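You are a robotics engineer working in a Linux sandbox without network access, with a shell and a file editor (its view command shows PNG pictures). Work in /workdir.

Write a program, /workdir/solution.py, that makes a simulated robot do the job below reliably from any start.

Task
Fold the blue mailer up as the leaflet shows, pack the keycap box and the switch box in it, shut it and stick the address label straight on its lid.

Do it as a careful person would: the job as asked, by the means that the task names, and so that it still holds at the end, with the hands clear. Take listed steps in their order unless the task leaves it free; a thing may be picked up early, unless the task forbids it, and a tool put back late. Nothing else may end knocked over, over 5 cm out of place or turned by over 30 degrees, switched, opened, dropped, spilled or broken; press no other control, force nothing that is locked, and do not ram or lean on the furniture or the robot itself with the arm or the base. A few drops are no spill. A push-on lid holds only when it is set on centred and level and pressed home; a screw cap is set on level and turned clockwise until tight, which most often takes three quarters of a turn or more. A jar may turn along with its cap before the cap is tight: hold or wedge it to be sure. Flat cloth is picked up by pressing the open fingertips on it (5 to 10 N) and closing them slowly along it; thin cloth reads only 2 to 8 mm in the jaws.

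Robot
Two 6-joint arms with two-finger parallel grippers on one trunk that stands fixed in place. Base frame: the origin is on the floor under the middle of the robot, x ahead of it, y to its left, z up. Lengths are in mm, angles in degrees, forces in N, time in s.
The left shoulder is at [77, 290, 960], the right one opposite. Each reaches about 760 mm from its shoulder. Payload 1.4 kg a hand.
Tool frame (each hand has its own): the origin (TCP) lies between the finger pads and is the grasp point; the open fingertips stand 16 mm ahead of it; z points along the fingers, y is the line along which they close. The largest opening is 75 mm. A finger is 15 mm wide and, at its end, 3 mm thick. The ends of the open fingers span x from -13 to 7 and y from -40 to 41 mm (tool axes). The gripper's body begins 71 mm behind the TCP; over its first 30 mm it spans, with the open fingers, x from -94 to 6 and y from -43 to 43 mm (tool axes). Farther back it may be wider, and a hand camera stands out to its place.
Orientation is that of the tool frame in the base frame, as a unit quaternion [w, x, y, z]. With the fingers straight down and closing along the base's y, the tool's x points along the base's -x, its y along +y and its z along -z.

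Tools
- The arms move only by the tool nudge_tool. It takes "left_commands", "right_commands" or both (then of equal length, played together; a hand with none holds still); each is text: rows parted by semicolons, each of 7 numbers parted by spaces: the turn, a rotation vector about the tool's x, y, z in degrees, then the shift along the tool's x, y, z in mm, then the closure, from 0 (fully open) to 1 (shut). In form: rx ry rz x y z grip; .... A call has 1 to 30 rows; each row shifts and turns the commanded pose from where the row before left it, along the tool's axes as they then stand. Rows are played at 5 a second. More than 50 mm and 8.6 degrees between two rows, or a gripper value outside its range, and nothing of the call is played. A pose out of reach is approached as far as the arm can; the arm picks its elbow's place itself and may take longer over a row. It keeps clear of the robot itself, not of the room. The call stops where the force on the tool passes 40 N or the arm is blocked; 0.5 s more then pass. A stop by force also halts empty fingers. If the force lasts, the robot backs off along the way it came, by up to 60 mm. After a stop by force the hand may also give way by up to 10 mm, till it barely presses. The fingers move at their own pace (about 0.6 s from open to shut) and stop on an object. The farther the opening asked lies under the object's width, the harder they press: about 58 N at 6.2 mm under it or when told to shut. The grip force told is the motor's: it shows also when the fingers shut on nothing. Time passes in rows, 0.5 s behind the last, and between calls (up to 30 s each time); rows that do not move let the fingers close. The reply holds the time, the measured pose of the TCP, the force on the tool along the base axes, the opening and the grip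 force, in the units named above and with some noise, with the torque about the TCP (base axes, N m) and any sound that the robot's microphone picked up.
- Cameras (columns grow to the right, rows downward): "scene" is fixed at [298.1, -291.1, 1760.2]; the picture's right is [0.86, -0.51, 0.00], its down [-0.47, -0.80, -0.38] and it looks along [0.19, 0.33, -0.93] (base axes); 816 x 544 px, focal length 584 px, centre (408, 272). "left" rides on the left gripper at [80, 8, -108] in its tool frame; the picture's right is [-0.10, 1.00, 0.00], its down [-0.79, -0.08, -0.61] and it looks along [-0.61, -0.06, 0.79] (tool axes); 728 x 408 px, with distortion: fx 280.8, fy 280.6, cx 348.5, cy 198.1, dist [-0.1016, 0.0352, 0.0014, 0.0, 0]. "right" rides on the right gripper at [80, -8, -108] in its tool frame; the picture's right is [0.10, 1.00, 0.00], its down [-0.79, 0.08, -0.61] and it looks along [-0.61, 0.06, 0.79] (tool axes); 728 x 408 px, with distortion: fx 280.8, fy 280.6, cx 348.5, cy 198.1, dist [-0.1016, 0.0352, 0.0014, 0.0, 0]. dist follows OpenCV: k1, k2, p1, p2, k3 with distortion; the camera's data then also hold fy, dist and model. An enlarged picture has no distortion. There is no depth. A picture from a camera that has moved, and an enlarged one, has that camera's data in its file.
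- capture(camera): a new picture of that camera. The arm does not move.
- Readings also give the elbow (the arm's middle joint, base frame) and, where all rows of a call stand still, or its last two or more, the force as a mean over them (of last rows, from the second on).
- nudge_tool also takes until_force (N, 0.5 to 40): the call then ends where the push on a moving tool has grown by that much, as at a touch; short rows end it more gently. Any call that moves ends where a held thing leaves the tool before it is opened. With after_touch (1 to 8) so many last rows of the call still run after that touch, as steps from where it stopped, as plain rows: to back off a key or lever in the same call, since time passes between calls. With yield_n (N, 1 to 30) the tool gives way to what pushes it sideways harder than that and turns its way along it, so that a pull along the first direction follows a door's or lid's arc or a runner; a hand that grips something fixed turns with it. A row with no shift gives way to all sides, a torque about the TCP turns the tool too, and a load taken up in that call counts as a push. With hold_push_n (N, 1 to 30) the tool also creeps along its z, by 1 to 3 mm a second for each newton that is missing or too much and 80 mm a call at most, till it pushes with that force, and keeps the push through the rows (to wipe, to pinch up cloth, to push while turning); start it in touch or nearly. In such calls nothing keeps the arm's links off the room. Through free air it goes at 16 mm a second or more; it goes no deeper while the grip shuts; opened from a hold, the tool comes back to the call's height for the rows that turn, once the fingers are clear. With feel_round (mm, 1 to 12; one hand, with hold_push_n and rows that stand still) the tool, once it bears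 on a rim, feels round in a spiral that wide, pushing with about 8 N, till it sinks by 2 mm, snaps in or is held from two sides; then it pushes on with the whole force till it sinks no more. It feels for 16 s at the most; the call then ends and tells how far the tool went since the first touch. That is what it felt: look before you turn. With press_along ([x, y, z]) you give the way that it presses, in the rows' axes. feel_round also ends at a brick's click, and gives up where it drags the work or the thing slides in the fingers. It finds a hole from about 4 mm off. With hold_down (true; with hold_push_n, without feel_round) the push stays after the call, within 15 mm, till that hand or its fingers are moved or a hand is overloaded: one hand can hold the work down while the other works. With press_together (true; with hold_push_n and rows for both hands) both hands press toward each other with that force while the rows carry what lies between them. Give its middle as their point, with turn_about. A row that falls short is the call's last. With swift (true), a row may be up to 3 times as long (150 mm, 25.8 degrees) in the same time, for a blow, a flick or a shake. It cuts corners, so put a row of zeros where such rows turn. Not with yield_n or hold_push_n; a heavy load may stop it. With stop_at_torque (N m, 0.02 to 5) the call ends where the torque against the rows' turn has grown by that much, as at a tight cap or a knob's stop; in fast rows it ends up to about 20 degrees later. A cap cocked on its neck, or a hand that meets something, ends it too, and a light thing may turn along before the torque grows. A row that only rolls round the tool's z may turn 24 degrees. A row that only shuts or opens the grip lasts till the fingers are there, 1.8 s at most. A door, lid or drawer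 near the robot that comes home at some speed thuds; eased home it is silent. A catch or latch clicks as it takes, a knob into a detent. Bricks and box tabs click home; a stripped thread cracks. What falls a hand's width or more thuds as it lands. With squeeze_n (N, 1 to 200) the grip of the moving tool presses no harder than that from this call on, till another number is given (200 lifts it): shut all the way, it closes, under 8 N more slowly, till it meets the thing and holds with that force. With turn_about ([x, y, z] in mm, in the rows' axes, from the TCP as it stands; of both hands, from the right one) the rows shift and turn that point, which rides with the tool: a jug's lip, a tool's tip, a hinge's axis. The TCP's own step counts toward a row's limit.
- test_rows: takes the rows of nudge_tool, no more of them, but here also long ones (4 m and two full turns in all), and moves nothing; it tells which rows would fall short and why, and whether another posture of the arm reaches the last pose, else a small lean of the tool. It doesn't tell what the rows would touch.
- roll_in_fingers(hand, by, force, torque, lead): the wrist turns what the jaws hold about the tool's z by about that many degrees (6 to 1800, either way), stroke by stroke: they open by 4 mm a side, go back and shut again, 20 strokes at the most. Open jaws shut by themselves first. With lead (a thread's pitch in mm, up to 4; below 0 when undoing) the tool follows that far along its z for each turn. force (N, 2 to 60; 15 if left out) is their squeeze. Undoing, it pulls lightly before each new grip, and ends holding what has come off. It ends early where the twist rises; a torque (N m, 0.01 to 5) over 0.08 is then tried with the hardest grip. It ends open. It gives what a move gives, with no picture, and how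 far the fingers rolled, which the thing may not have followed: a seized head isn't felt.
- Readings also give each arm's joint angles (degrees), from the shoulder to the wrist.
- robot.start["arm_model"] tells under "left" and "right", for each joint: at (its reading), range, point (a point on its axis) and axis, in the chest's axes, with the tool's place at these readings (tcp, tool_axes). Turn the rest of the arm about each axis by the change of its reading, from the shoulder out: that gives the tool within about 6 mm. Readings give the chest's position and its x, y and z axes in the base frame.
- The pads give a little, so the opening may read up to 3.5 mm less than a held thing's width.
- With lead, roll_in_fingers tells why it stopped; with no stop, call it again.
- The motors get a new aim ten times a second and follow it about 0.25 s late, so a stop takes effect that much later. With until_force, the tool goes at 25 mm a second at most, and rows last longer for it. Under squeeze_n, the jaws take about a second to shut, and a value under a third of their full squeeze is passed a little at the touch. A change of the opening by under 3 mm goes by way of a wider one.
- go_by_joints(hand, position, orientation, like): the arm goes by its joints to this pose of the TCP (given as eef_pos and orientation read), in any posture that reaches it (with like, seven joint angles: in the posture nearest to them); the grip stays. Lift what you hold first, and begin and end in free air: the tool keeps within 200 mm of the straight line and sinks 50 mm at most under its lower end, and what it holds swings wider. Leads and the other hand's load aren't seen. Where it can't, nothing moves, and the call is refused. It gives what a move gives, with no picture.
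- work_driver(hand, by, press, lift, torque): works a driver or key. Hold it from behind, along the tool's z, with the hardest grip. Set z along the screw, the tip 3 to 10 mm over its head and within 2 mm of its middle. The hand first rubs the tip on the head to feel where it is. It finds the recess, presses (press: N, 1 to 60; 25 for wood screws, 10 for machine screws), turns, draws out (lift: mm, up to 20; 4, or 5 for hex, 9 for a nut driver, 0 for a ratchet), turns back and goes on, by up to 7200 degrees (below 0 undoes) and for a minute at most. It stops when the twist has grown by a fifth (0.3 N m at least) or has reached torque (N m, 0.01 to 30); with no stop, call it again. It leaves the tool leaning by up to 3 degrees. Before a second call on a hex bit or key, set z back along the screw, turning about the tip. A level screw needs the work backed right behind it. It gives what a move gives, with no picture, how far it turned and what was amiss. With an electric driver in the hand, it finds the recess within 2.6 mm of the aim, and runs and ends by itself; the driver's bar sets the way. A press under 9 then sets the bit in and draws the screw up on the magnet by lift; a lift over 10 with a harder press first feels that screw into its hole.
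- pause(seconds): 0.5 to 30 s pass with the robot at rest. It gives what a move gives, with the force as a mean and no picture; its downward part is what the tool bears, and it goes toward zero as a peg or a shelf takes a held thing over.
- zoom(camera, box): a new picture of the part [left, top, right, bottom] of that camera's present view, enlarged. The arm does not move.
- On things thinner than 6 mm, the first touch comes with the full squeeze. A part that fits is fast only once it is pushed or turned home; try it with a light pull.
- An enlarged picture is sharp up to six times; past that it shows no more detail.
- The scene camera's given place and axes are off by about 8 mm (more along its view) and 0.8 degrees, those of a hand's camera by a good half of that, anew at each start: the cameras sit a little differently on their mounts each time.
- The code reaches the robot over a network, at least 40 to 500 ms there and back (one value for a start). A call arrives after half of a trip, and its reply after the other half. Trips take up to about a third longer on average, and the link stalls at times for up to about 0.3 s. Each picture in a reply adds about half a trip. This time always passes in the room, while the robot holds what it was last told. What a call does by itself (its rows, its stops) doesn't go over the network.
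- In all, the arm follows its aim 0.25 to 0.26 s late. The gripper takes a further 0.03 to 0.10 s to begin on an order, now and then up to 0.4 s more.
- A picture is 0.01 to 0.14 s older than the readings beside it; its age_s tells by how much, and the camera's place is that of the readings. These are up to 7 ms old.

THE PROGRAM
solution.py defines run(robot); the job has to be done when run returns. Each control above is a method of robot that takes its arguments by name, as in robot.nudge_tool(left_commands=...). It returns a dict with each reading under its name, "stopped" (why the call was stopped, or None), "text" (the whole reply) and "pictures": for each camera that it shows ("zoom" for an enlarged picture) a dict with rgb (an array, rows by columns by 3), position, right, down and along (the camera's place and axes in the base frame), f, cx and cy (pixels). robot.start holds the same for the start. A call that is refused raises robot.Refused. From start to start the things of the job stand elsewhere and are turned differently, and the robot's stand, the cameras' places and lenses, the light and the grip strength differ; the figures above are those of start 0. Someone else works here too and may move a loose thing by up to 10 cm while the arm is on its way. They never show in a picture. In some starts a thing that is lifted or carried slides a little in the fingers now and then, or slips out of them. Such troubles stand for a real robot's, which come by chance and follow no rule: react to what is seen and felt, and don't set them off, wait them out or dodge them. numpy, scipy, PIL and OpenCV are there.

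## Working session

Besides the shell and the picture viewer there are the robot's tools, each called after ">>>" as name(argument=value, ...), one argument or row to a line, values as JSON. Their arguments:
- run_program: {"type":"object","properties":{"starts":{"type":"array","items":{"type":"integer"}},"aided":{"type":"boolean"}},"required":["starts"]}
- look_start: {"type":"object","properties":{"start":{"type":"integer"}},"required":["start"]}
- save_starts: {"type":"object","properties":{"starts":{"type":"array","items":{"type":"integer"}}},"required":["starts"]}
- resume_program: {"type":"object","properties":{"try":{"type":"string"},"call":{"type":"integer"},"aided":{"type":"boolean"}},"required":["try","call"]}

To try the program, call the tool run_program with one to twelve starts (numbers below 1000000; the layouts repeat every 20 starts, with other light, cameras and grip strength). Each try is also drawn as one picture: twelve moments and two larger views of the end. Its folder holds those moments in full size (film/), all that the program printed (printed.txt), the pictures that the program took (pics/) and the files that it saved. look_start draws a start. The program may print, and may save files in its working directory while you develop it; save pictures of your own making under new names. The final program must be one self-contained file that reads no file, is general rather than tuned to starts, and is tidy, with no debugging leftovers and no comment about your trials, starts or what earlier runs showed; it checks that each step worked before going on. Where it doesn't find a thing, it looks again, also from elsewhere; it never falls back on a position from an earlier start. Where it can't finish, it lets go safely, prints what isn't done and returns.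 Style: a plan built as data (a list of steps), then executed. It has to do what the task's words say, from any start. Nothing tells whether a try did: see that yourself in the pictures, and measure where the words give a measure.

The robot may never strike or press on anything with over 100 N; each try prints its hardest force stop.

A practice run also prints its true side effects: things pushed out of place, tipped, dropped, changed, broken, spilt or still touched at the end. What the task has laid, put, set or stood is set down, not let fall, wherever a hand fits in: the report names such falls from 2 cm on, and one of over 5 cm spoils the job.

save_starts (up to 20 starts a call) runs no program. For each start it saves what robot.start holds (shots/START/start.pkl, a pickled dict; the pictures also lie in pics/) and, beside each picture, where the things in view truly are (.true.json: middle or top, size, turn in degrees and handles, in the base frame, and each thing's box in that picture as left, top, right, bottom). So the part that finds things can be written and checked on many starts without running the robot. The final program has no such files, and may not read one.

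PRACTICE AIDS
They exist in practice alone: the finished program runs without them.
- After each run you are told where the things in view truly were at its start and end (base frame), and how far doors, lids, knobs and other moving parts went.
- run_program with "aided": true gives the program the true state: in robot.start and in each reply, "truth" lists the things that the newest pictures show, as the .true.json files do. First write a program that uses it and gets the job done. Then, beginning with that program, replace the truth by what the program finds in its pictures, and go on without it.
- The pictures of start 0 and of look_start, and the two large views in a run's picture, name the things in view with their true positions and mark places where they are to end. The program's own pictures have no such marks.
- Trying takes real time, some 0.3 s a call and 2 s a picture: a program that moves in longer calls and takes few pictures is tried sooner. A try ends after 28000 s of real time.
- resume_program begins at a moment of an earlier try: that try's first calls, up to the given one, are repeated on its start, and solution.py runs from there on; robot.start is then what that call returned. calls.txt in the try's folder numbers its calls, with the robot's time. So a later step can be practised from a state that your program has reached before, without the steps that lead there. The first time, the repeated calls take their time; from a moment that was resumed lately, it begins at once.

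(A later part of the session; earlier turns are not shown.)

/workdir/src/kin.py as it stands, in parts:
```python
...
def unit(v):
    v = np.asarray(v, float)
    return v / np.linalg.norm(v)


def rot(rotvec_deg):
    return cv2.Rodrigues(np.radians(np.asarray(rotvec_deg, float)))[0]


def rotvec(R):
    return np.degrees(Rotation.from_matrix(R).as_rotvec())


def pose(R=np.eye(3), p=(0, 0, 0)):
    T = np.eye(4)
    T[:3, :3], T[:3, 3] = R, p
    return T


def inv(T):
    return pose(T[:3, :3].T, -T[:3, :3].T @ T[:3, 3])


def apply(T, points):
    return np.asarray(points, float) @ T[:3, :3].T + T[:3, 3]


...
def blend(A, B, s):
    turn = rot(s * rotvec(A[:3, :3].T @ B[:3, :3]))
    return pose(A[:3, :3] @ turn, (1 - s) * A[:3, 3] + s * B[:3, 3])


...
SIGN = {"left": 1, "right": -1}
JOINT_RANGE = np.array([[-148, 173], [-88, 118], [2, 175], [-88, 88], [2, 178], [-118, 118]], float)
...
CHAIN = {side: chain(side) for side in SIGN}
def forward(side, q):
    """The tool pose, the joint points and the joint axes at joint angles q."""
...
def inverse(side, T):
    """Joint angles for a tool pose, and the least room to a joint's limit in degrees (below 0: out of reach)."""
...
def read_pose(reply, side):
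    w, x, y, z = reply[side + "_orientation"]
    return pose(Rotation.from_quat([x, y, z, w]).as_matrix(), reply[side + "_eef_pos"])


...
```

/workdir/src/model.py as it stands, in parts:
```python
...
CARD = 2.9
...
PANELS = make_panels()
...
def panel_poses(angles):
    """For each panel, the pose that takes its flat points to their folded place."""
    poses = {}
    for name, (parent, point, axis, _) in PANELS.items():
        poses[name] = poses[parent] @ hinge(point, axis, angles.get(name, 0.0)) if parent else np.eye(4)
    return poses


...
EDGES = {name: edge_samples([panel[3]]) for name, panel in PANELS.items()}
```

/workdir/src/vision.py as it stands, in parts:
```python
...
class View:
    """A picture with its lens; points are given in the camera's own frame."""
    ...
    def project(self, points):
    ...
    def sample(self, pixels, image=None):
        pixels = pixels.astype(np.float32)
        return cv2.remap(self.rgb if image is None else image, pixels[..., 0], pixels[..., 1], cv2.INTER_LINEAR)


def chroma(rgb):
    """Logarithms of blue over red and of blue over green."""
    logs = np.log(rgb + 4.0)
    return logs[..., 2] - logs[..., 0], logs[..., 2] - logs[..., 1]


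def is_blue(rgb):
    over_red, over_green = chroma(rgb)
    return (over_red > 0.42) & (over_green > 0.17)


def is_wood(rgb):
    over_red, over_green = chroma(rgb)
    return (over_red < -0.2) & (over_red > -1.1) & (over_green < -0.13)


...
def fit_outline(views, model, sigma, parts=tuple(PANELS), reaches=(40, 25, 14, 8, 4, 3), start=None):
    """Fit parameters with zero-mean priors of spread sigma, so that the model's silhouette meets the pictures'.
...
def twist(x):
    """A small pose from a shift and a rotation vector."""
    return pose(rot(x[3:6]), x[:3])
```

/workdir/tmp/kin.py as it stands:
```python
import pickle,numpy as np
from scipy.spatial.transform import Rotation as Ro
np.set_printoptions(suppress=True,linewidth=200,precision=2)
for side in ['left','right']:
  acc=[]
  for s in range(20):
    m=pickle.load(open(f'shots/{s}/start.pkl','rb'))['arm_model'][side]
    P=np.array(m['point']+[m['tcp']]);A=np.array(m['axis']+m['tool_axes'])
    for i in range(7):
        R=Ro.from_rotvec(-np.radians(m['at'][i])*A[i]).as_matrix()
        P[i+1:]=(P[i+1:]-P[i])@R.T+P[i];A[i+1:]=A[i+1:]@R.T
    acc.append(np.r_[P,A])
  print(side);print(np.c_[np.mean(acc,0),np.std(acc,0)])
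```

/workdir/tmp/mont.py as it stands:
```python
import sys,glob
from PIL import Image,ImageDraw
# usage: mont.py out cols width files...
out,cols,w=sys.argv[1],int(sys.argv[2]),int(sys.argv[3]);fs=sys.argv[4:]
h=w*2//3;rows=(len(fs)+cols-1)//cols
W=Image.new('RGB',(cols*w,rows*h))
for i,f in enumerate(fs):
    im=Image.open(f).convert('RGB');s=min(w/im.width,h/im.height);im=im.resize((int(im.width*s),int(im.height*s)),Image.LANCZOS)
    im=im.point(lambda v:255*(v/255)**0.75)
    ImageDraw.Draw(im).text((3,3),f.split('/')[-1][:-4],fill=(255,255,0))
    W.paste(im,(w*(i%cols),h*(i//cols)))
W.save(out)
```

```bash
cd /workdir; cat > src/belief.py <<'E'


# ---------------------------------------------------------------- what is known of the robot and the mailer

TABLE_Z = 740.0
CREASES = [name for name in PANELS if name != "floor"]
LINK_MASSES = (1.2, 0.9, 0.45, 0.4, 0.6)


def gravity_torque(side, q):
    T, at, along = forward(side, q)
    places = np.array([(at[1] + at[2]) / 2, (at[2] + at[3]) / 2, (at[3] + at[4]) / 2, at[4], apply(T, (-44, 0, -90))])
    weights = np.outer(LINK_MASSES, (0, 0, -9.81e-3))
    return np.array([0.0] + [np.cross(places[j - 1:] - at[j], weights[j - 1:]).sum(0) @ along[j] for j in range(1, 6)])


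class Belief:
    """A Kalman filter over the errors of the arms and cameras, the mailer's place and its creases' angles."""

    def __init__(self):
        blocks = {"scene": ([0] * 6, [9, 9, 12, 0.8, 0.8, 0.8]), "mailer": ([0] * 3, [30, 30, 6])}
        blocks.update({name: ([0], [0.05]) for name in CREASES})
        for side in SIGN:
            blocks[side + " offset"] = ([0] * 6, [1.2, 1.2, 1.2, 2, 2, 2])
            blocks[side + " sag"] = ([0, 0.05, 0.25, 0.2, 0, 0], [0.01, 0.1, 0.2, 0.5, 0.5, 0.01])
            blocks[side + " base"] = ([0] * 6, [5, 5, 4, 0.4, 0.4, 0.1])
            blocks[side + " mount"] = ([0] * 6, [4, 4, 6, 0.4, 0.4, 0.4])
        ends = np.cumsum([len(mean) for mean, _ in blocks.values()])
        self.index = {name: np.arange(end - len(blocks[name][0]), end) for name, end in zip(blocks, ends)}
        self.x = np.concatenate([mean for mean, _ in blocks.values()]).astype(float)
        self.P = np.diag(np.concatenate([spread for _, spread in blocks.values()]) ** 2)

    def get(self, name, x=None):
        return (self.x if x is None else x)[self.index[name]]

    def expect(self, name, mean, spread):
        """Forget what was known of a block and put this guess in its place."""
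        i = self.index[name]
        self.x[i] = mean
        self.P[i, :] = self.P[:, i] = 0
        self.P[i, i] = np.square(spread)

    def loosen(self, name, spread):
        i = self.index[name]
        self.P[i, i] += np.square(spread)

    def spread(self, name):
        return np.sqrt(self.P[self.index[name], self.index[name]])

    def mailer(self, x=None):
        px, py, yaw = self.get("mailer", x)
        return pose(rot((0, 0, yaw)), (px, py, TABLE_Z + CARD / 2))

    def angles(self, x=None):
        return {name: self.get(name, x)[0] for name in CREASES}

    def base(self, side, x=None):
        foot = pose(p=CHAIN[side][0][0])
        return foot @ twist(self.get(side + " base", x)) @ inv(foot)

    def bend(self, side, torque, x=None):
        return self.get(side + " offset", x) + self.get(side + " sag", x) * torque

    def tool(self, side, q, x=None, torque=None):
        """The true tool pose at the joint readings q."""
        torque = gravity_torque(side, q) if torque is None else torque
        return self.base(side, x) @ forward(side, q + self.bend(side, torque, x))[0]

    def joints(self, side, T):
        """The joint readings at which the tool truly is at T."""
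        q = inverse(side, inv(self.base(side)) @ T)[0]
        return q - self.bend(side, gravity_torque(side, q))

    def camera(self, name, view, q=None):
        """A function from the state to the true pose of the camera that took a picture."""
        if name == "scene":
            return lambda x=None: view.told @ twist(self.get("scene", x))
        mount, torque = inv(forward(name, q)[0]) @ view.told, gravity_torque(name, q)
        return lambda x=None: self.tool(name, q, x, torque) @ mount @ twist(self.get(name + " mount", x))

    def jacobian(self, measure):
        here = measure(self.x)
        return np.stack([(measure(self.x + 0.01 * e) - here) / 0.01 for e in np.eye(len(self.x))], 1)

    def observe(self, miss, noise):
        """Take in that miss(state) is zero but for noise."""
        H = self.jacobian(miss)
        gain = self.P @ H.T @ np.linalg.inv(H @ self.P @ H.T + np.eye(len(H)) * noise ** 2)
        self.x = self.x - gain @ miss(self.x)
        self.P = self.P - gain @ H @ self.P

    def see_mailer(self, name, view, q=None, parts=tuple(PANELS), least=25):
        """Fit the mailer to a picture and take the fit in if enough of its outline was found."""
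        camera = self.camera(name, view, q)
        T = inv(camera()) @ self.mailer()
        creases = np.concatenate([self.index[crease] for crease in CREASES])

        def measure(x):
            D = inv(T) @ inv(camera(x)) @ self.mailer(x)
            return np.r_[D[:3, 3], rotvec(D[:3, :3]), (x - self.x)[creases]]

        H = self.jacobian(measure)
        play = [0.2] * 3 + [0.1] * 3 if name == "scene" else [0.6] * 3 + [0.2] * 3
        S = H @ self.P @ H.T + np.diag(np.square(play + [0.02] * len(CREASES)))
        L = np.linalg.cholesky(S)

        def model(u):
            y = L @ u
            return [T @ twist(y)], dict(zip(CREASES, self.x[creases] + y[6:]))

        doubt = 2.5 * np.sqrt(np.diag(S)).max() * view.focal[0] / np.linalg.norm(T[:3, 3])
        reaches = [reach for reach in (60, 45, 32, 22, 14, 8) if reach < 1.5 * doubt] + [5, 3]
        u, cov, score = fit_outline([view], model, np.ones(len(S)), parts, reaches)
        if sum(found for found, _ in score.values()) >= least:
            gain = self.P @ H.T @ np.linalg.inv(S)
            self.x = self.x + gain @ L @ u
            self.P = self.P - gain @ (S - L @ cov @ L.T) @ gain.T
            self.P = (self.P + self.P.T) / 2
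        return score
E
cat > src/find.py <<'E'


def plan_view(view, camera, z, centre, half, cell):
    """The picture redrawn on the level plane z: the image (rows along x, columns along y) and its points."""
    x, y = np.meshgrid(*(np.arange(c - h, c + h, cell) for c, h in zip(centre, half)), indexing="ij")
    points = np.stack([x, y, np.full_like(x, z)], -1)
    local = apply(inv(camera), points)
    pixels = view.project(local)
    pixels[local[..., 2] < 0.45 * np.linalg.norm(local, axis=-1)] = -10
    return view.sample(pixels), points


def find_blank(view, camera):
    """Search the table for the flat blank: its x, y and yaw, and how well it matches (1 is perfect)."""
    cell, size = 5.0, 59
    image, points = plan_view(view, camera, TABLE_Z + CARD, (420.0, 0.0), (600, 620), cell)
    evidence = is_blue(image).astype(np.float32) - is_wood(image)
    best = (-1, None)
    for yaw in range(-180, 180, 3):
        shape = np.zeros((2 * size + 1, 2 * size + 1), np.float32)
        for panel in PANELS.values():
            outline = np.array(panel[3]) @ rot((0, 0, yaw))[:2, :2].T / cell + size
            cv2.fillPoly(shape, [np.round(outline[:, ::-1]).astype(np.int32)], 1.0)
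        shape = 2 * shape - cv2.dilate(shape, np.ones((7, 7)))
        match = cv2.matchTemplate(evidence, shape / np.abs(shape).sum(), cv2.TM_CCORR)
        row, column = np.unravel_index(match.argmax(), match.shape)
        best = max(best, (match.max(), (*points[row + size, column + size, :2], yaw)))
    return np.array(best[1]), best[0]


def find_fingertip(view, near, up):
    """The pixel of a dark fingertip's apex in front of blue card, near a guess; None if it isn't plain."""
    scale = view.focal[0] / 150
    across = np.array([-up[1], up[0]])
    along, aside = np.arange(-22, 14, 0.1), np.arange(-18, 18, 0.1)
    pixels = near + scale * (along[:, None, None] * up + aside[None, :, None] * across)
    patch = cv2.GaussianBlur(view.sample(pixels), (0, 0), 1.5)
    blueness = patch[..., 2] - patch[..., 0]
    finger = chroma(patch)[0] < 0.62 * np.median(chroma(patch[-100:])[0])
    _, blobs = cv2.connectedComponents(cv2.morphologyEx(finger.astype(np.uint8), cv2.MORPH_OPEN, np.ones((7, 7))))
    roots = blobs[0][blobs[0] > 0]
    if not len(roots) or np.median(blueness[-100:]) < 15:
        return None
    rows, columns = np.nonzero(blobs == np.bincount(roots).argmax())
    end = rows > rows.max() - 15
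    if rows.max() > len(along) - 10 or np.ptp(columns[end]) > 50:
        return None
    return pixels[rows.max(), int(round(columns[end].mean()))]
E
cat > src/motion.py <<'E'


# ---------------------------------------------------------------- moving the arms

STIFFNESS = np.radians([80, 80, 80, 10, 10, 10])    # N m per degree of lag
JAWS = 75.0
TIP = np.array([0.5, 0, 16.0])


class Trouble(Exception):
    """A step didn't come out as it should."""


class Aim:
    """A true tool pose, the opening of the jaws and the force that the fingertips are to put on the world."""

    def __init__(self, T, opening=0.0, force=(0, 0, 0)):
        self.T, self.opening, self.force = T, opening, np.asarray(force, float)

    def toward(self, other, s):
        return Aim(blend(self.T, other.T, s), (1 - s) * self.opening + s * other.opening,
                   (1 - s) * self.force + s * other.force)

    def but(self, shift=(0, 0, 0), opening=None, force=(0, 0, 0)):
        return Aim(pose(p=shift) @ self.T, self.opening if opening is None else opening, force)


class Arm:
    """One arm's last reading, last aim and the pose that its motors were last told."""

    def __init__(self, side, reply):
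        self.side = side
        self.read(reply)
        self.told = read_pose(reply, side)
        self.aim = Aim(self.told, self.opening)
        self.wanted, self.sense, self.trim = self.q, np.zeros(6), np.zeros(6)

    def read(self, reply):
        self.q = inverse(self.side, read_pose(reply, self.side))[0]
        self.opening = reply[self.side + "_grip_width"]

    def row(self, aim, q):
        """The next row, led ahead of the joint readings q by what friction and the aim's force will take."""
        T, at, along = forward(self.side, q)
        self.sense = np.clip(self.sense + (q - self.wanted) / 0.12, -1, 1)
        friction = np.array([0.25, 0.2, 0.5, 0.5, 0.53, 0.47]) + (0, 0.06, 0, 0, 0, 0) * np.abs(gravity_torque(self.side, q))
        torque = np.cross(along, apply(T, TIP) - at) @ aim.force / 1000
        lead = q + self.sense * friction + self.trim + torque / STIFFNESS
        told = forward(self.side, np.clip(lead, JOINT_RANGE[:, 0] + (3, 3, 22, 3, 3, 3), JOINT_RANGE[:, 1] - 3))[0]
        step = inv(self.told) @ told
        self.told, self.aim, self.wanted = told, aim, q
        return [*rotvec(step[:3, :3]), *step[:3, 3], np.clip(1 - aim.opening / JAWS, 0, 1)]


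class Body:
    """Both arms, moved along true poses."""

    def __init__(self, robot):
        self.robot, self.belief = robot, Belief()
        self.arms = {side: Arm(side, robot.start) for side in SIGN}
        self.lenses = {name: View(picture) for name, picture in robot.start["pictures"].items()}
        self.mounts = {side: inv(self.arms[side].told) @ self.lenses[side].told for side in SIGN}
        self.heard = ""

    def tool(self, side):
        return self.belief.tool(side, self.arms[side].q)

    def take(self, reply):
        for arm in self.arms.values():
            arm.read(reply)
        self.heard += " ".join(line for line in reply["text"].splitlines() if "sound" in line or "click" in line)
        self.reply = reply

    def reset(self, side, T):
        """Go to a pose as it is read, which also makes the motors' aim known."""
        arm = self.arms[side]
        x, y, z, w = Rotation.from_matrix(T[:3, :3]).as_quat()
        self.take(self.robot.go_by_joints(hand=side, position=T[:3, 3].tolist(), orientation=[w, x, y, z]))
        arm.told, arm.wanted, arm.sense = T, inverse(side, T)[0], np.zeros(6)
        arm.aim = Aim(self.belief.tool(side, arm.wanted), arm.aim.opening)

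    def steps(self, side, aims, speed, by_joints):
        """The aims and joint readings, one for each row, along a way."""
        arm, out = self.arms[side], []
        last = Aim(self.belief.tool(side, arm.wanted), arm.aim.opening, arm.aim.force)
        last_q = arm.wanted
        for aim in aims:
            q = self.belief.joints(side, aim.T)
            D = inv(last.T) @ aim.T
            effort = max(np.linalg.norm(D[:3, 3]), 4 * np.linalg.norm(rotvec(D[:3, :3])), 4 * np.abs(q - last_q).max())
            count = int(max(effort / (0.2 * speed), np.linalg.norm(aim.force - last.force) / 5,
                            abs(aim.opening - last.opening) / min(25, 0.4 * speed))) + 1
            for s in np.arange(1, count + 1) / count:
                between = last.toward(aim, s)
                out.append((between, last_q + s * (q - last_q) if by_joints else self.belief.joints(side, between.T)))
            last, last_q = aim, q
        return out

    def play(self, steps, **options):
        count = max(map(len, steps.values()))
        for first in range(0, count, 30):
            rows = {side: np.array([self.arms[side].row(*way[min(i, len(way) - 1)]) for i in range(first, min(count, first + 30))])
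                    for side, way in steps.items()}
            every = np.concatenate(list(rows.values()))
            swift = np.linalg.norm(every[:, :3], axis=1).max() > 8.5 or np.linalg.norm(every[:, 3:6], axis=1).max() > 49
            commands = {side + "_commands": "; ".join(" ".join(f"{v:.4f}" for v in row) for row in table)
                        for side, table in rows.items()}
            reply = self.robot.nudge_tool(swift=bool(swift), **commands, **options)
            self.take(reply)
            if reply["stopped"] or "short" in reply["text"]:
                raise Trouble(f"the arm was stopped ({reply['stopped'] or 'out of reach'})")

    def move(self, ways, speed=150.0, by_joints=False, **options):
        """Take each named hand through its list of aims, both at once."""
        self.play({side: self.steps(side, aims, speed, by_joints) for side, aims in ways.items()}, **options)

    def settle(self, side, within=1.0):
        """Take out what friction has left between a free hand and its aim."""
        arm = self.arms[side]
        q = self.belief.joints(side, arm.aim.T)
        for _ in range(3):
            if np.linalg.norm(apply(self.tool(side), TIP) - apply(arm.aim.T, TIP)) < within:
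                break
            short = np.sign(q - arm.q) == np.sign(arm.sense)
            arm.trim = np.clip(np.where(short, arm.trim + (q - arm.q), 0), -1, 1)
            arm.wanted = arm.q
            self.play({side: [(arm.aim, q)]})
        arm.trim = np.zeros(6)

    def picture(self, name, points=None):
        """A new picture; with points, enlarged to just hold them."""
        if points is None:
            return View(self.robot.capture(camera=name)["pictures"][name])
        lens = self.lenses[name]
        camera = self.belief.camera(name, lens)() if name == "scene" else self.tool(name) @ self.mounts[name]
        pixels = lens.project(apply(inv(camera), points))
        half = lens.size / 2 * np.clip((np.ptp(pixels, axis=0) / lens.size).max(), 1 / 6, 1)
        middle = np.clip((pixels.min(0) + pixels.max(0)) / 2, half, lens.size - half)
        box = [int(round(v)) for v in (*(middle - half), *(middle + half))]
        return View(self.robot.zoom(camera=name, box=box)["pictures"]["zoom"])

    def camera(self, name, view):
        return self.belief.camera(name, view, None if name == "scene" else self.arms[name].q)()

    def look(self, name, parts=tuple(PANELS), margin=25):
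        """Update the belief from a picture of the mailer; gives the fit's score."""
        if name != "scene":
            return self.belief.see_mailer(name, self.picture(name), self.arms[name].q, parts)
        poses = panel_poses(self.belief.angles())
        points = np.concatenate([apply(self.belief.mailer() @ poses[part], EDGES[part][0][::8]) for part in PANELS])
        points = np.concatenate([points + shift for shift in np.r_[np.eye(3), -np.eye(3)] * margin])
        return self.belief.see_mailer(name, self.picture(name, points), None, parts)

    def see_fingertips(self, side):
        """Learn how the hand's camera sits from where it sees the open fingertips, with the blank behind them."""
        arm, mount = self.arms[side], self.mounts[side]
        frame = [(x, y, z) for x, z in ((20, 25), (-5, -15)) for y in (-58, 58)]
        view = self.picture(side, apply(self.tool(side), frame))
        tips = np.array([(5.6, s * (arm.opening / 2 + 1.0), 15.7) for s in (-1, 1)])
        guesses, behind = (view.project(apply(inv(mount), tips - (0, 0, back))) for back in (0, 20))
        found = [find_fingertip(view, guess, unit(guess - root)) for guess, root in zip(guesses, behind)]
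        if any(tip is None for tip in found):
            return False
        self.belief.observe(lambda x: (view.project(apply(inv(mount @ twist(self.belief.get(side + " mount", x))), tips))
                                       - found).ravel(), 0.15 * view.focal[0] / 150)
        return True


def facing(z, x):
    """The tool's axes with the fingers along z and the camera as near toward x as can be."""
    z = unit(z)
    x = unit(np.asarray(x, float) - z * (z @ x))
    return np.c_[x, np.cross(z, x), z]


def tip_at(point, R, tip=TIP):
    return pose(R, np.asarray(point, float) - R @ tip)


def parked(side):
    return pose(facing((0, 0, -1), (-1, -0.6 * SIGN[side], 0)), (250, 430 * SIGN[side], 1010))
E
echo kin.py model.py vision.py find.py belief.py motion.py > src/ORDER
cat > tmp/dev.py <<'E'

# ---- development helpers
import pickle,time,os,sys
np.set_printoptions(suppress=True,linewidth=200,precision=1)
_out=open('log.txt','w')
def say(*a): print(*a,file=_out,flush=True)
SHORT={'front wall':'front','back wall':'back','lid':'lid','tuck flap':'tuck'}
for _s in SIGN:
    for _a,_b in [('front ear','front ear'),('back ear','back ear'),('lid wing','wing'),('outer wall','outer'),('wall top','top'),('inner wall','inner')]: SHORT[f'{_s} {_a}']=f'{_s} {_b}'
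def abbr(n): return ''.join(w[0] for w in n.split()).upper() if ' ' in n else n
class Spy:
    def __init__(self,robot,n=0):
        self.r=robot;self.n=n;self.start=robot.start;self.Refused=robot.Refused;self.truth={};self.t=0;self.fresh={}
        for t in robot.start.get('truth',[]): self.truth[t['name']]=t
    def __getattr__(self,k):
        f=getattr(self.r,k)
        def g(**kw):
            self.n+=1
            r=f(**kw);self.t=r.get('t',self.t)
            if r.get('pictures'):
                self.fresh={t['name']:t for t in r.get('truth',[])};self.truth.update(self.fresh)
            odd=[l for l in r['text'].splitlines() if k in('nudge_tool','go_by_joints','pause') and not l.startswith(('t:','left_','right_','chest','left joints allow','right joints allow'))]
            if odd: say('   !',self.n,k,odd)
            return r
        return g
    def angles(self): return {SHORT[n[12:]]:t['now'] for n,t in self.fresh.items() if n[12:] in SHORT}
def peek(b,label='',w=230):
    M=b.belief.mailer()
    b.picture('scene',apply(M,[(-w,-w*.55,0),(w,-w*.55,0),(-w,w*.75,0),(w,w*.75,0)]))
    m=b.robot.fresh.get('blue mailer',{})
    say('peek',b.robot.n,'t',b.robot.t,label,m.get('centre'),m.get('yaw'),m.get('tilt'),' '.join(f'{abbr(k)}={v:.0f}' for k,v in sorted(b.robot.angles().items()) if abs(v)>.6))
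def where(b,side,label=''):
    M=inv(b.belief.mailer());a=b.arms[side]
    say('  ',side,label,'aim',apply(M@a.aim.T,TIP),'is',apply(M@b.tool(side),TIP),'lag',inverse(side,a.told)[0]-a.q,'F',M[:3,:3]@b.reply[side+'_wrist_force'],'w',a.opening)
def save(b,name):
    r=b.robot;b.robot=None;pickle.dump((r.n,b.__dict__ if False else dump(b)),open(f'ck_{name}.pkl','wb'));b.robot=r;say('CHECKPOINT',name,'call',r.n,'t',r.t)
def dump(o):
    if type(o).__name__ in CLS(): return ('@',type(o).__name__,{k:dump(v) for k,v in o.__dict__.items()})
    if isinstance(o,dict): return {k:dump(v) for k,v in o.items()}
    if isinstance(o,list): return [dump(v) for v in o]
    return o
def CLS(): return {k:v for k,v in globals().items() if isinstance(v,type) and k in('Body','Job','Arm','Aim','Belief','View')}
def undump(o):
    if isinstance(o,tuple) and len(o)==3 and isinstance(o[0],str) and o[0]=='@':
        c=CLS()[o[1]];x=c.__new__(c);x.__dict__.update({k:undump(v) for k,v in o[2].items()});return x
    if isinstance(o,dict): return {k:undump(v) for k,v in o.items()}
    if isinstance(o,list): return [undump(v) for v in o]
    return o
def load(robot,run,name):
    n,d=pickle.load(open(f'/workdir/runs/{run}/ck_{name}.pkl','rb'));b=undump(d);b.robot=Spy(robot,n);return b
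E
cat > tmp/e4.py <<'E'

def run(robot):
    b=Body(Spy(robot));B=b.belief
    for s in SIGN: b.reset(s,parked(s))
    v=b.picture('scene');m,sc=find_blank(v,v.told);say(m,sc)
    B.expect('mailer',m,(8,8,3));say(np.sum(list(b.look('scene').values()),0),B.get('mailer'))
    M=B.mailer()
    for s in SIGN:
        foot=CHAIN[s][0][0]
        for k,(h,lean,side,roll) in enumerate([(50,25,0,0),(110,10,0,-70),(100,15,0,70),(70,45,0,0),(80,15,30,20),(80,15,-30,-20)]):
            p=apply(M,(0,10,h));out=unit((p-foot)*(1,1,0));ac=np.cross((0,0,1),out)
            z=unit(np.tan(np.radians(lean))*out+np.tan(np.radians(side))*ac-(0,0,1))
            R=facing(z,-out)@rot((0,0,roll))
            if k==0:
                ray=R@unit((-75,0,124));p=apply(M,(0,20,0))-ray*h/-ray[2]
            T=tip_at(p,R)
            b.move({s:[Aim(T,75)]},350,True)
            if k==0: say('tips',b.see_fingertips(s),B.get(s+' mount'))
            before=b.tool(s)
            sc=np.sum(list(b.look(s).values()),0)
            say(s,inverse(s,T)[1],sc,b.tool(s)[:3,3]-before[:3,3],B.get('mailer'),B.get(s+' offset'),B.get(s+' mount'))
        b.move({s:[Aim(parked(s),0)]},350,True)
    save(b,'cal')
    M=B.mailer()
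    for s in SIGN:
        R=M[:3,:3]@facing((SIGN[s]*.3,0.1,-1),(0,-1,0))
        a=Aim(tip_at(apply(M,(0,0,30)),R))
        b.move({s:[a]},300,True);where(b,s);b.settle(s);where(b,s)
        for h in (22,24,26,28,30): b.move({s:[a.but((0,0,-h))]},50);where(b,s)
        for f in [(0,0,-5),(0,0,-10),(0,0,-20),(5,0,-20),(-5,0,-20),(0,5,-20),(0,-5,-20)]:
            b.move({s:[a.but((0,0,-28),force=f)]},50);where(b,s,str(f))
            T,P,A=forward(s,b.arms[s].q);say('       tau',(-np.c_[np.cross(A,T[:3,3]-P)/1000,A]@np.r_[b.reply[s+'_wrist_force'],b.reply[s+'_wrist_torque']]).round(2).tolist())
        b.move({s:[a.but((0,0,-28)),a]},50)
        b.move({s:[Aim(parked(s),0)]},350,True)
    peek(b)
E
cat > mk <<'E'
#!/bin/bash
cd /workdir; (for f in $(cat src/ORDER); do cat src/$f; done; cat tmp/dev.py "$@") > solution.py; python3 -m py_compile solution.py; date
E
chmod +x mk; ./mk tmp/e4.py
```

```text
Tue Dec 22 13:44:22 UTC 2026
```

>>> run_program(
  starts=[10],
  aided=true,
)

```text
start 10: the program crashed; ended at 59 s after 46 calls; force stops 0; side effects: post box is still touched; picture: runs/006_start10/film.png
truly, at the start (base frame, mm): blue mailer middle [302.0, 50.0, 741.0], turned -88.0 degrees; keycap box middle [575.0, 260.0, 748.0], turned -105.0 degrees; blue mailer inside top [306.0, 50.0, 743.0], turned -88.0 degrees; switch box middle [386.0, -183.0, 748.0], turned -41.0 degrees; address label middle [466.0, -133.0, 815.0], turned -86.0 degrees; blue mailer left back ear middle [377.0, 151.0, 741.0], turned to 0.0 degrees (shut 90.0, open 0.0); blue mailer left wall top middle [298.0, 191.0, 741.0], turned to -0.0 degrees (shut 90.0, open 0.0); blue mailer left outer wall middle [299.0, 159.0, 741.0], turned to -0.0 degrees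 (shut 90.0, open 0.0); blue mailer left inner wall middle [297.0, 222.0, 741.0], turned to -0.0 degrees (shut 90.0, open 0.0); blue mailer right inner wall middle [307.0, -121.0, 741.0], turned to -0.0 degrees (shut 90.0, open 0.0); blue mailer right wall top middle [306.0, -90.0, 741.0], turned to -0.0 degrees (shut 90.0, open 0.0); label feeder middle [509.0, -130.0, 777.0], turned -86.0 degrees; blue mailer left lid wing middle [456.0, 145.0, 741.0], turned to 0.0 degrees (shut 90.0, open 0.0); blue mailer right outer wall middle [305.0, -59.0, 741.0], turned to -0.0 degrees (shut 90.0, open 0.0); blue mailer right back ear middle [383.0, -46.0, 741.0], turned to 0.0 degrees (shut 90.0, open 0.0); blue mailer left front ear middle [222.0, 147.0, 741.0], turned to -0.0 degrees (shut 90.0, open 0.0)
truly, at the end (base frame, mm): blue mailer middle [302.0, 50.0, 741.0], turned -88.0 degrees; keycap box middle [575.0, 260.0, 748.0], turned -105.0 degrees; blue mailer inside top [306.0, 51.0, 743.0], turned -88.0 degrees; switch box middle [386.0, -183.0, 748.0], turned -41.0 degrees; address label middle [466.0, -133.0, 815.0], turned -86.0 degrees; blue mailer front wall middle [224.0, 48.0, 741.0], turned to 0.0 degrees (shut 90.0, open 0.0); blue mailer back wall middle [381.0, 53.0, 741.0], turned to 0.0 degrees (shut 90.0, open 0.0); blue mailer left outer wall middle [299.0, 159.0, 741.0], turned to 0.0 degrees (shut 90.0, open 0.0); blue mailer right outer wall middle [305.0, -59.0, 741.0], turned to 0.0 degrees (shut 90.0, open 0.0); blue mailer left front ear middle [222.0, 147.0, 742.0], turned to 0.0 degrees (shut 90.0, open 0.0); blue mailer left back ear middle [377.0, 152.0, 741.0], turned to 0.0 degrees (shut 90.0, open 0.0); blue mailer right front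 ear middle [228.0, -51.0, 742.0], turned to 0.0 degrees (shut 90.0, open 0.0); blue mailer right back ear middle [383.0, -46.0, 741.0], turned to 0.0 degrees (shut 90.0, open 0.0); blue mailer left wall top middle [298.0, 191.0, 742.0], turned to -0.0 degrees (shut 90.0, open 0.0); blue mailer right wall top middle [306.0, -90.0, 742.0], turned to -0.0 degrees (shut 90.0, open 0.0); blue mailer lid middle [459.0, 55.0, 742.0], turned to -0.0 degrees (shut 90.0, open 0.0)
truly, parts that move: blue mailer left back ear turns from 90 (shut) to 0 (open) degrees: 0 at the start, 0 to 0 on the way, 0 at the end; blue mailer left wall top turns from 90 (shut) to 0 (open) degrees: -0 at the start, -0 to -0 on the way, -0 at the end; blue mailer left outer wall turns from 90 (shut) to 0 (open) degrees: -0 at the start, -0 to -0 on the way, 0 at the end; blue mailer left inner wall turns from 90 (shut) to 0 (open) degrees: -0 at the start, -0 to -0 on the way, -0 at the end; blue mailer right inner wall turns from 90 (shut) to 0 (open) degrees: -0 at the start, -0 to -0 on the way, -0 at the end; blue mailer right wall top turns from 90 (shut) to 0 (open) degrees: -0 at the start, -0 to -0 on the way, -0 at the end; blue mailer left lid wing turns from 90 (shut) to 0 (open) degrees: 0 at the start, 0 to 0 on the way, 0 at the end; blue mailer right outer wall turns from 90 (shut) to 0 (open) degrees: -0 at the start, -0 to -0 on the way, 0 at the end
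Traceback (most recent call last):
  File "solution.py", line 737, in run
    b.move({s:[a.but((0,0,-28),force=f)]},50);where(b,s,str(f))
    ~~~~~~^^^^^^^^^^^^^^^^^^^^^^^^^^^^^^^^^^^
  File "solution.py", line 590, in move
    self.play({side: self.steps(side, aims, speed, by_joints) for side, aims in ways.items()}, **options)
    ~~~~~~~~~^^^^^^^^^^^^^^^^^^^^^^^^^^^^^^^^^^^^^^^^^^^^^^^^^^^^^^^^^^^^^^^^^^^^^^^^^^^^^^^^^^^^^^^^^^^^
  File "solution.py", line 586, in play
    raise Trouble(f"the arm was stopped ({reply['stopped'] or 'out of reach'})")
<run_path>.Trouble: the arm was stopped (out of reach)
```

```bash
cd /workdir; cat runs/006*/log.txt; tail -3 runs/006*/calls.txt
```

```text
[320.  50. -87.] 0.8747157
[276 303] [315.7  50.4 -88.5]
tips True [-2.2 -1.1 -4.2  0.  -0.1  0.1]
left 32.78982870467101 [166 230] [15.8 -2.8  5. ] [309.7  50.8 -88.1] [ 0.1  0.  -0.7 -0.7  1.3 -2.9] [-2.1 -1.  -4.2  0.1 -0.1  0.1]
left 45.71907352295513 [185 218] [-1.2 -1.4  1.8] [308.5  51.2 -87.7] [ 0.6 -0.2 -0.1 -0.8  1.7 -2.1] [-1.9 -0.7 -4.3  0.2 -0.2  0.1]
left 54.938535504669844 [127 177] [-0.4  1.4 -0.9] [307.7  52.  -87.8] [ 0.4 -0.3 -0.1 -0.7  1.3 -2. ] [-1.2 -1.2 -4.3  0.  -0.4  0. ]
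left 27.945467749794858 [177 194] [ 0.4  0.4 -0.2] [308.2  52.4 -87.9] [ 0.3 -0.3 -0.2 -0.7  1.  -2.2] [-1.2 -1.2 -4.3  0.  -0.4  0. ]
left 49.497339894627274 [145 215] [ 0.3  0.4 -0.6] [308.5  52.4 -88. ] [ 0.1 -0.5 -0.  -0.7  0.9 -2.4] [-1.1 -1.1 -4.3  0.  -0.5  0. ]
left 49.4973398946273 [159 206] [-0.   0.  -0.5] [308.8  52.4 -88. ] [ 0.1 -0.5  0.  -0.7  1.  -2.4] [-1.  -1.1 -4.3  0.1 -0.5  0. ]
tips True [ 0.8 -1.8 -3.   0.1  0.1 -0.3]
right 51.03473431844624 [162 230] [11.8  5.2  4.6] [307.6  51.2 -88. ] [-0.8  0.  -0.6 -0.6  0.7  1.8] [ 1.  -1.7 -2.9  0.1  0.  -0.2]
right 37.935299538254796 [116 173] [-0.2 -0.7  0.6] [307.9  51.3 -87.9] [-0.8 -0.2 -0.7 -0.4  0.9  2. ] [ 0.3 -1.2 -2.9  0.3  0.2 -0.2]
right 48.36532451019176 [174 218] [-1.7 -0.  -0.3] [307.   50.3 -88.1] [-0.5 -0.5 -0.5 -0.5  1.2  2.3] [ 0.5 -1.6 -3.1  0.2  0.2 -0.2]
right 46.2859913822538 [168 195] [-1.3 -0.1 -0.8] [306.1  50.6 -88.2] [-0.2 -0.6 -0.6 -0.4  1.3  2.8] [ 0.5 -1.7 -3.1  0.1  0.2 -0.2]
right 40.88934250595464 [166 210] [-0.7  0.1  0.7] [305.7  50.4 -88.3] [-0.1 -0.7 -0.6 -0.4  1.3  2.9] [ 0.7 -1.7 -3.1  0.1  0.1 -0.2]
right 40.88934250595461 [139 209] [ 0.  -0.2 -0.3] [305.6  50.5 -88.3] [-0.1 -0.8 -0.6 -0.4  1.2  2.9] [ 0.8 -1.5 -3.   0.2  0.1 -0.2]
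CHECKPOINT cal call 32 t 41.2
   left  aim [ 0. -0. 30.] is [ 1.  -1.7 29.9] lag [-0.1  0.6  0.6 -0.8 -0.6  0. ] F [-0.3  0.8  3.7] w 0.0
   left  aim [ 0. -0. 30.] is [ 0.1 -1.2 29.8] lag [-0.3 -0.2 -0.3  0.  -0.5  0.1] F [ 2.   3.4 -2. ] w 0.0
   left  aim [ 0. -0.  8.] is [-1.2 -1.5  7.8] lag [-0.   0.7  0.4 -0.8 -0.3  0.2] F [0.4 0.1 2. ] w 0.0
   left  aim [ 0. -0.  6.] is [-1.2 -2.1  5.4] lag [-0.1  0.7  0.2 -0.7 -0.3  0.1] F [0.5 0.2 1.1] w 0.0
   left  aim [ 0. -0.  4.] is [-1.  -1.6  4.2] lag [-0.   0.7  0.4 -0.9 -0.3  0.2] F [-0.1  0.7  1.9] w 0.0
   left  aim [ 0. -0.  2.] is [-0.5 -2.   2.1] lag [-0.1  0.7  0.4 -0.9 -0.3  0.2] F [0.4 0.3 2.1] w 0.0
   left  aim [ 0. -0. -0.] is [-0.9 -1.4  1.4] lag [ 0.   0.9  0.5 -1.2 -0.2  0.2] F [-0.8 -1.2  3.7] w 0.0
   left (0, 0, -5) aim [ 0. -0.  2.] is [-1.9 -0.9  1.3] lag [ 0.1  0.6  0.7  1.2  1.3 -0.2] F [ 0.7 -0.5  2.8] w 0.0
       tau [-0.36, 0.92, 0.55, 0.1, 0.32, 0.01]
   left (0, 0, -10) aim [ 0. -0.  2.] is [-2.6 -0.7  0.6] lag [ 0.   1.7  1.3  2.1  2.9 -0.6] F [2.3 1.3 5.7] w 0.0
       tau [-0.18, 2.22, 2.03, 0.64, 0.49, -0.23]
   left (0, 0, -20) aim [ 0. -0.  2.] is [-3.5 -1.7 -0.9] lag [-0.1  3.8  2.7  3.6  6.2 -1.4] F [ 3.1  2.  15.7] w 0.0
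       tau [-0.25, 5.63, 4.3, 1.14, 1.17, -0.31]
   left (5, 0, -20) aim [ 0. -0.  2.] is [-3.1  0.9 -0.6] lag [-0.8  3.2  1.4 -1.7  9.4 -1.3] F [-0.4 -3.7 16. ] w 0.0
       tau [-0.89, 4.44, 1.57, -0.35, 1.47, -0.17]
   ! 46 nudge_tool ["left hand out of reach, approached as far as the arm can: row 2 (row 2: the arm would meet the robot's body; short by 10.0 mm and 2.0 degrees)"]
44 56.5 s nudge_tool
45 57.9 s nudge_tool
46 59.1 s nudge_tool
```

```bash
cd /workdir; cat > tmp/e5.py <<'E'

def run(robot):
    b=load(robot,'006_start10','cal');B=b.belief;M=B.mailer()
    sd=lambda a:np.sin(np.radians(a));cd=lambda a:np.cos(np.radians(a))
    def at(p,z,x,f=(0,0,0),w=0): return Aim(M@tip_at(p,facing(z,x)),w,M[:3,:3]@np.array(f,float))
    hz,hx=(.5,.2,-1),(-1,-.3,0)
    rz,rx=(-sd(20),0,-cd(20)),(0,-1,0)
    b.move({'left':[at((-30,0,30),hz,hx)],'right':[at((208,-25,30),rz,rx)]},350,True)
    b.move({'left':[at((-30,0,1),hz,hx),at((-30,0,1),hz,hx,(0,0,-12))],'right':[at((208,-25,-1.5),rz,rx,(0,0,-1))]},60)
    where(b,'left');where(b,'right')
    b.move({'right':[at((199,-25,-1.5),rz,rx,(-1,0,-1)),at((199,-25,-1.5),rz,rx,(-3,0,-1))]},30);where(b,'right');peek(b)
    for h in (4,15):
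        b.move({'right':[at((199,-25,h),rz,rx,(-3,0,0))]},30);where(b,'right');peek(b)
    arc=lambda a,r=45:at((80+r*cd(a)+3*sd(a),-25,r*sd(a)),(-sd(45),0,-cd(45)),rx)
    b.move({'right':[arc(a,r) for a,r in((10,105),(25,90),(40,80))]},60);where(b,'right');peek(b)
    b.move({'right':[arc(10,105)]},60);where(b,'right');peek(b,'released')
    b.move({'right':[arc(40,80),arc(55,50),arc(70,45)]},60);where(b,'right');peek(b)
    b.move({'right':[arc(20,90)]},60);where(b,'right');peek(b,'released')
    for a in (90,110,130):
        b.move({'right':[arc(x) for x in range(60,a+1,10)]},60);where(b,'right');peek(b)
        b.move({'right':[arc(90),arc(30,90)]},60);where(b,'right');peek(b,'released')
    b.robot.pause(seconds=20);peek(b,'later')
    save(b,'x')
E
./mk tmp/e5.py
```

```text
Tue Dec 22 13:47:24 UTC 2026
```

>>> resume_program(
  try="006_start10",
  call=32,
  aided=true,
)

```text
start 10: the program ran to its end; ended at 105 s after 30 calls; force stops 0; side effects: post box is still touched; picture: runs/007_start10/film.png
truly, at the start (base frame, mm): blue mailer middle [302.0, 50.0, 741.0], turned -88.0 degrees; keycap box middle [575.0, 260.0, 748.0], turned -105.0 degrees; blue mailer inside top [306.0, 50.0, 743.0], turned -88.0 degrees; switch box middle [386.0, -183.0, 748.0], turned -41.0 degrees; address label middle [466.0, -133.0, 815.0], turned -86.0 degrees; blue mailer left back ear middle [377.0, 151.0, 741.0], turned to 0.0 degrees (shut 90.0, open 0.0); blue mailer left wall top middle [298.0, 191.0, 741.0], turned to -0.0 degrees (shut 90.0, open 0.0); blue mailer left outer wall middle [299.0, 159.0, 741.0], turned to -0.0 degrees (shut 90.0, open 0.0); blue mailer left inner wall middle [297.0, 222.0, 741.0], turned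 to -0.0 degrees (shut 90.0, open 0.0); blue mailer right inner wall middle [307.0, -121.0, 741.0], turned to -0.0 degrees (shut 90.0, open 0.0); blue mailer right wall top middle [306.0, -90.0, 741.0], turned to -0.0 degrees (shut 90.0, open 0.0); label feeder middle [509.0, -130.0, 777.0], turned -86.0 degrees; blue mailer left lid wing middle [456.0, 145.0, 741.0], turned to 0.0 degrees (shut 90.0, open 0.0); blue mailer right outer wall middle [305.0, -59.0, 741.0], turned to -0.0 degrees (shut 90.0, open 0.0); blue mailer right back ear middle [383.0, -46.0, 741.0], turned to 0.0 degrees (shut 90.0, open 0.0); blue mailer left front ear middle [222.0, 147.0, 741.0], turned to -0.0 degrees (shut 90.0, open 0.0)
truly, at the end (base frame, mm): blue mailer middle [302.0, 50.0, 741.0], turned -88.0 degrees; keycap box middle [575.0, 260.0, 748.0], turned -105.0 degrees; blue mailer inside top [306.0, 50.0, 743.0], turned -88.0 degrees; switch box middle [386.0, -183.0, 748.0], turned -41.0 degrees; address label middle [466.0, -133.0, 815.0], turned -86.0 degrees; blue mailer right inner wall middle [307.0, -122.0, 742.0], turned to -0.0 degrees (shut 90.0, open 0.0); blue mailer right wall top middle [306.0, -91.0, 742.0], turned to -0.0 degrees (shut 90.0, open 0.0); blue mailer left outer wall middle [299.0, 159.0, 742.0], turned to 0.0 degrees (shut 90.0, open 0.0); blue mailer front wall middle [224.0, 48.0, 742.0], turned to 0.0 degrees (shut 90.0, open 0.0); blue mailer right outer wall middle [306.0, -59.0, 741.0], turned to 0.0 degrees (shut 90.0, open 0.0); blue mailer back wall middle [381.0, 53.0, 741.0], turned to 0.0 degrees (shut 90.0, open 0.0); blue mailer left front ear middle [222.0, 147.0, 742.0], turned to 0.0 degrees (shut 90.0, open 0.0); blue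 mailer right front ear middle [228.0, -51.0, 742.0], turned to 0.0 degrees (shut 90.0, open 0.0); blue mailer left back ear middle [377.0, 151.0, 742.0], turned to 0.0 degrees (shut 90.0, open 0.0); blue mailer left wall top middle [298.0, 191.0, 742.0], turned to -0.0 degrees (shut 90.0, open 0.0); blue mailer left inner wall middle [297.0, 222.0, 742.0], turned to -0.0 degrees (shut 90.0, open 0.0)
truly, parts that move: blue mailer left back ear turns from 90 (shut) to 0 (open) degrees: 0 at the start, 0 to 0 on the way, 0 at the end; blue mailer left wall top turns from 90 (shut) to 0 (open) degrees: -0 at the start, -0 to -0 on the way, -0 at the end; blue mailer left outer wall turns from 90 (shut) to 0 (open) degrees: -0 at the start, -0 to -0 on the way, 0 at the end; blue mailer left inner wall turns from 90 (shut) to 0 (open) degrees: -0 at the start, -0 to -0 on the way, -0 at the end; blue mailer right inner wall turns from 90 (shut) to 0 (open) degrees: -0 at the start, -0 to -0 on the way, -0 at the end; blue mailer right wall top turns from 90 (shut) to 0 (open) degrees: -0 at the start, -0 to -0 on the way, -0 at the end; blue mailer left lid wing turns from 90 (shut) to 0 (open) degrees: 0 at the start, 0 to 0 on the way, 0 at the end; blue mailer right outer wall turns from 90 (shut) to 0 (open) degrees: -0 at the start, -0 to -0 on the way, 0 at the end
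```

```bash
cd /workdir; cat > last <<'E'
#!/bin/bash
# show log of newest run, montage of pics whose number >= $1 into tmp/a.png
cd /workdir; d=$(ls -d runs/* | tail -1); echo $d; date; cat $d/log.txt | cut -c1-220
fs=$(ls $d/pics/*.png | grep -v '/000_' | tail -${1:-12})
python3 tmp/mont.py tmp/a.png ${2:-4} ${3:-400} $fs
E
chmod +x last; ./last 16
```

```text
runs/007_start10
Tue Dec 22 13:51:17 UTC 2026
   left  aim [-30.  -0.   1.] is [-31.5  -3.2   1.8] lag [-0.   3.6  2.2  3.5  1.1  0. ] F [-3.7 -2.4 18.1] w 0.0
   right  aim [208.  -25.   -1.5] is [207.7 -27.6  -2.2] lag [ 0.1  0.8  0.1 -0.4  0.   0.5] F [ 1.3 -0.5  2.7] w 0.1
   right  aim [199.  -25.   -1.5] is [197.  -23.5  -1.6] lag [ 0.6  0.5 -0.6 -1.3 -1.7  1.1] F [ 4.  -1.8  1.3] w 0.1
peek 36 t 47.1  [302.0, 50.0, 741.0] -88.0 0 
   right  aim [199. -25.   4.] is [191.4 -22.3   5.5] lag [ 0.2 -0.9 -0.4  0.1 -1.2  0.9] F [ 0.3 -0.5 -3.7] w 0.1
peek 38 t 48.7  [302.0, 50.0, 741.0] -88.0 0 
   right  aim [199. -25.  15.] is [189.7 -22.1  17. ] lag [ 0.2 -1.  -0.4  0.4 -0.7  0.6] F [ 0.1 -0.1 -3.4] w 0.1
peek 40 t 50.5  [302.0, 50.0, 741.0] -88.0 0 
   right  aim [143.2 -25.   51.4] is [143.6 -24.2  50.8] lag [ 0.4 -0.8 -0.4 -0.5  0.6  0.7] F [ 1.4 -0.  -2.3] w 0.1
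peek 42 t 54.7  [302.0, 50.0, 741.0] -88.0 0 
   right  aim [183.9 -25.   18.2] is [184.5 -24.9  18.4] lag [-0.1  0.4 -0.3  0.1 -0.4 -0.1] F [-1.4 -1.7  2.2] w 0.1
peek 44 t 57.1 released [302.0, 50.0, 741.0] -88.0 0 
   right  aim [ 98.2 -25.   42.3] is [ 99.2 -24.7  42.4] lag [ 0.4  0.8 -0.7 -0.4  0.5  0.5] F [ 3.  -1.5  3.3] w 0.1
peek 46 t 60.5  [302.0, 50.0, 741.0] -88.0 0 
   right  aim [165.6 -25.   30.8] is [166.  -28.8  29.4] lag [-0.3  0.3 -0.2  0.3 -0.4 -0.3] F [-2.3 -1.4  2.9] w 0.1
peek 48 t 63.2 released [302.0, 50.0, 741.0] -88.0 0 
   right  aim [ 83. -25.  45.] is [ 84.7 -24.8  43. ] lag [ 0.6  0.3 -0.8 -0.1  0.6  0.6] F [ 2.1 -2.4  0.9] w 0.1
peek 50 t 66.4  [302.0, 50.0, 741.0] -88.0 0 
   right  aim [159.4 -25.   45. ] is [160.4 -28.8  44. ] lag [-0.1 -0.7 -0.3  0.3 -0.2 -0.2] F [-0.2 -0.4 -2.3] w 0.1
peek 52 t 69.4 released [302.0, 50.0, 741.0] -88.0 0 
   right  aim [ 67.4 -25.   42.3] is [ 68.5 -24.2  41.9] lag [ 0.4  0.6 -0.6 -0.5  0.4  0.6] F [ 1.3 -3.   2.3] w 0.1
peek 54 t 72.8  [302.0, 50.0, 741.0] -88.0 0 
   right  aim [159.4 -25.   45. ] is [158.9 -25.9  45.1] lag [-0.3 -0.6  0.1  0.5 -0.3 -0.4] F [-1.4  1.2 -2.9] w 0.1
peek 56 t 76.1 released [302.0, 50.0, 741.0] -88.0 0 
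   right  aim [ 53.4 -25.   34.5] is [ 53.9 -24.6  34.6] lag [ 0.3  0.8 -0.9  0.1  0.3  0.4] F [ 1.9 -1.2  1.9] w 0.1
peek 58 t 79.9  [302.0, 50.0, 741.0] -88.0 0 
   right  aim [159.4 -25.   45. ] is [160.3 -30.4  43.2] lag [-0.3 -0.7 -0.4  0.1 -0.4 -0.1] F [ 0.9  3.3 -4.7] w 0.1
peek 60 t 83.3 released [302.0, 50.0, 741.0] -88.0 0 
peek 62 t 104.6 later [302.0, 50.0, 741.0] -88.0 0 
CHECKPOINT x call 62 t 104.6
```

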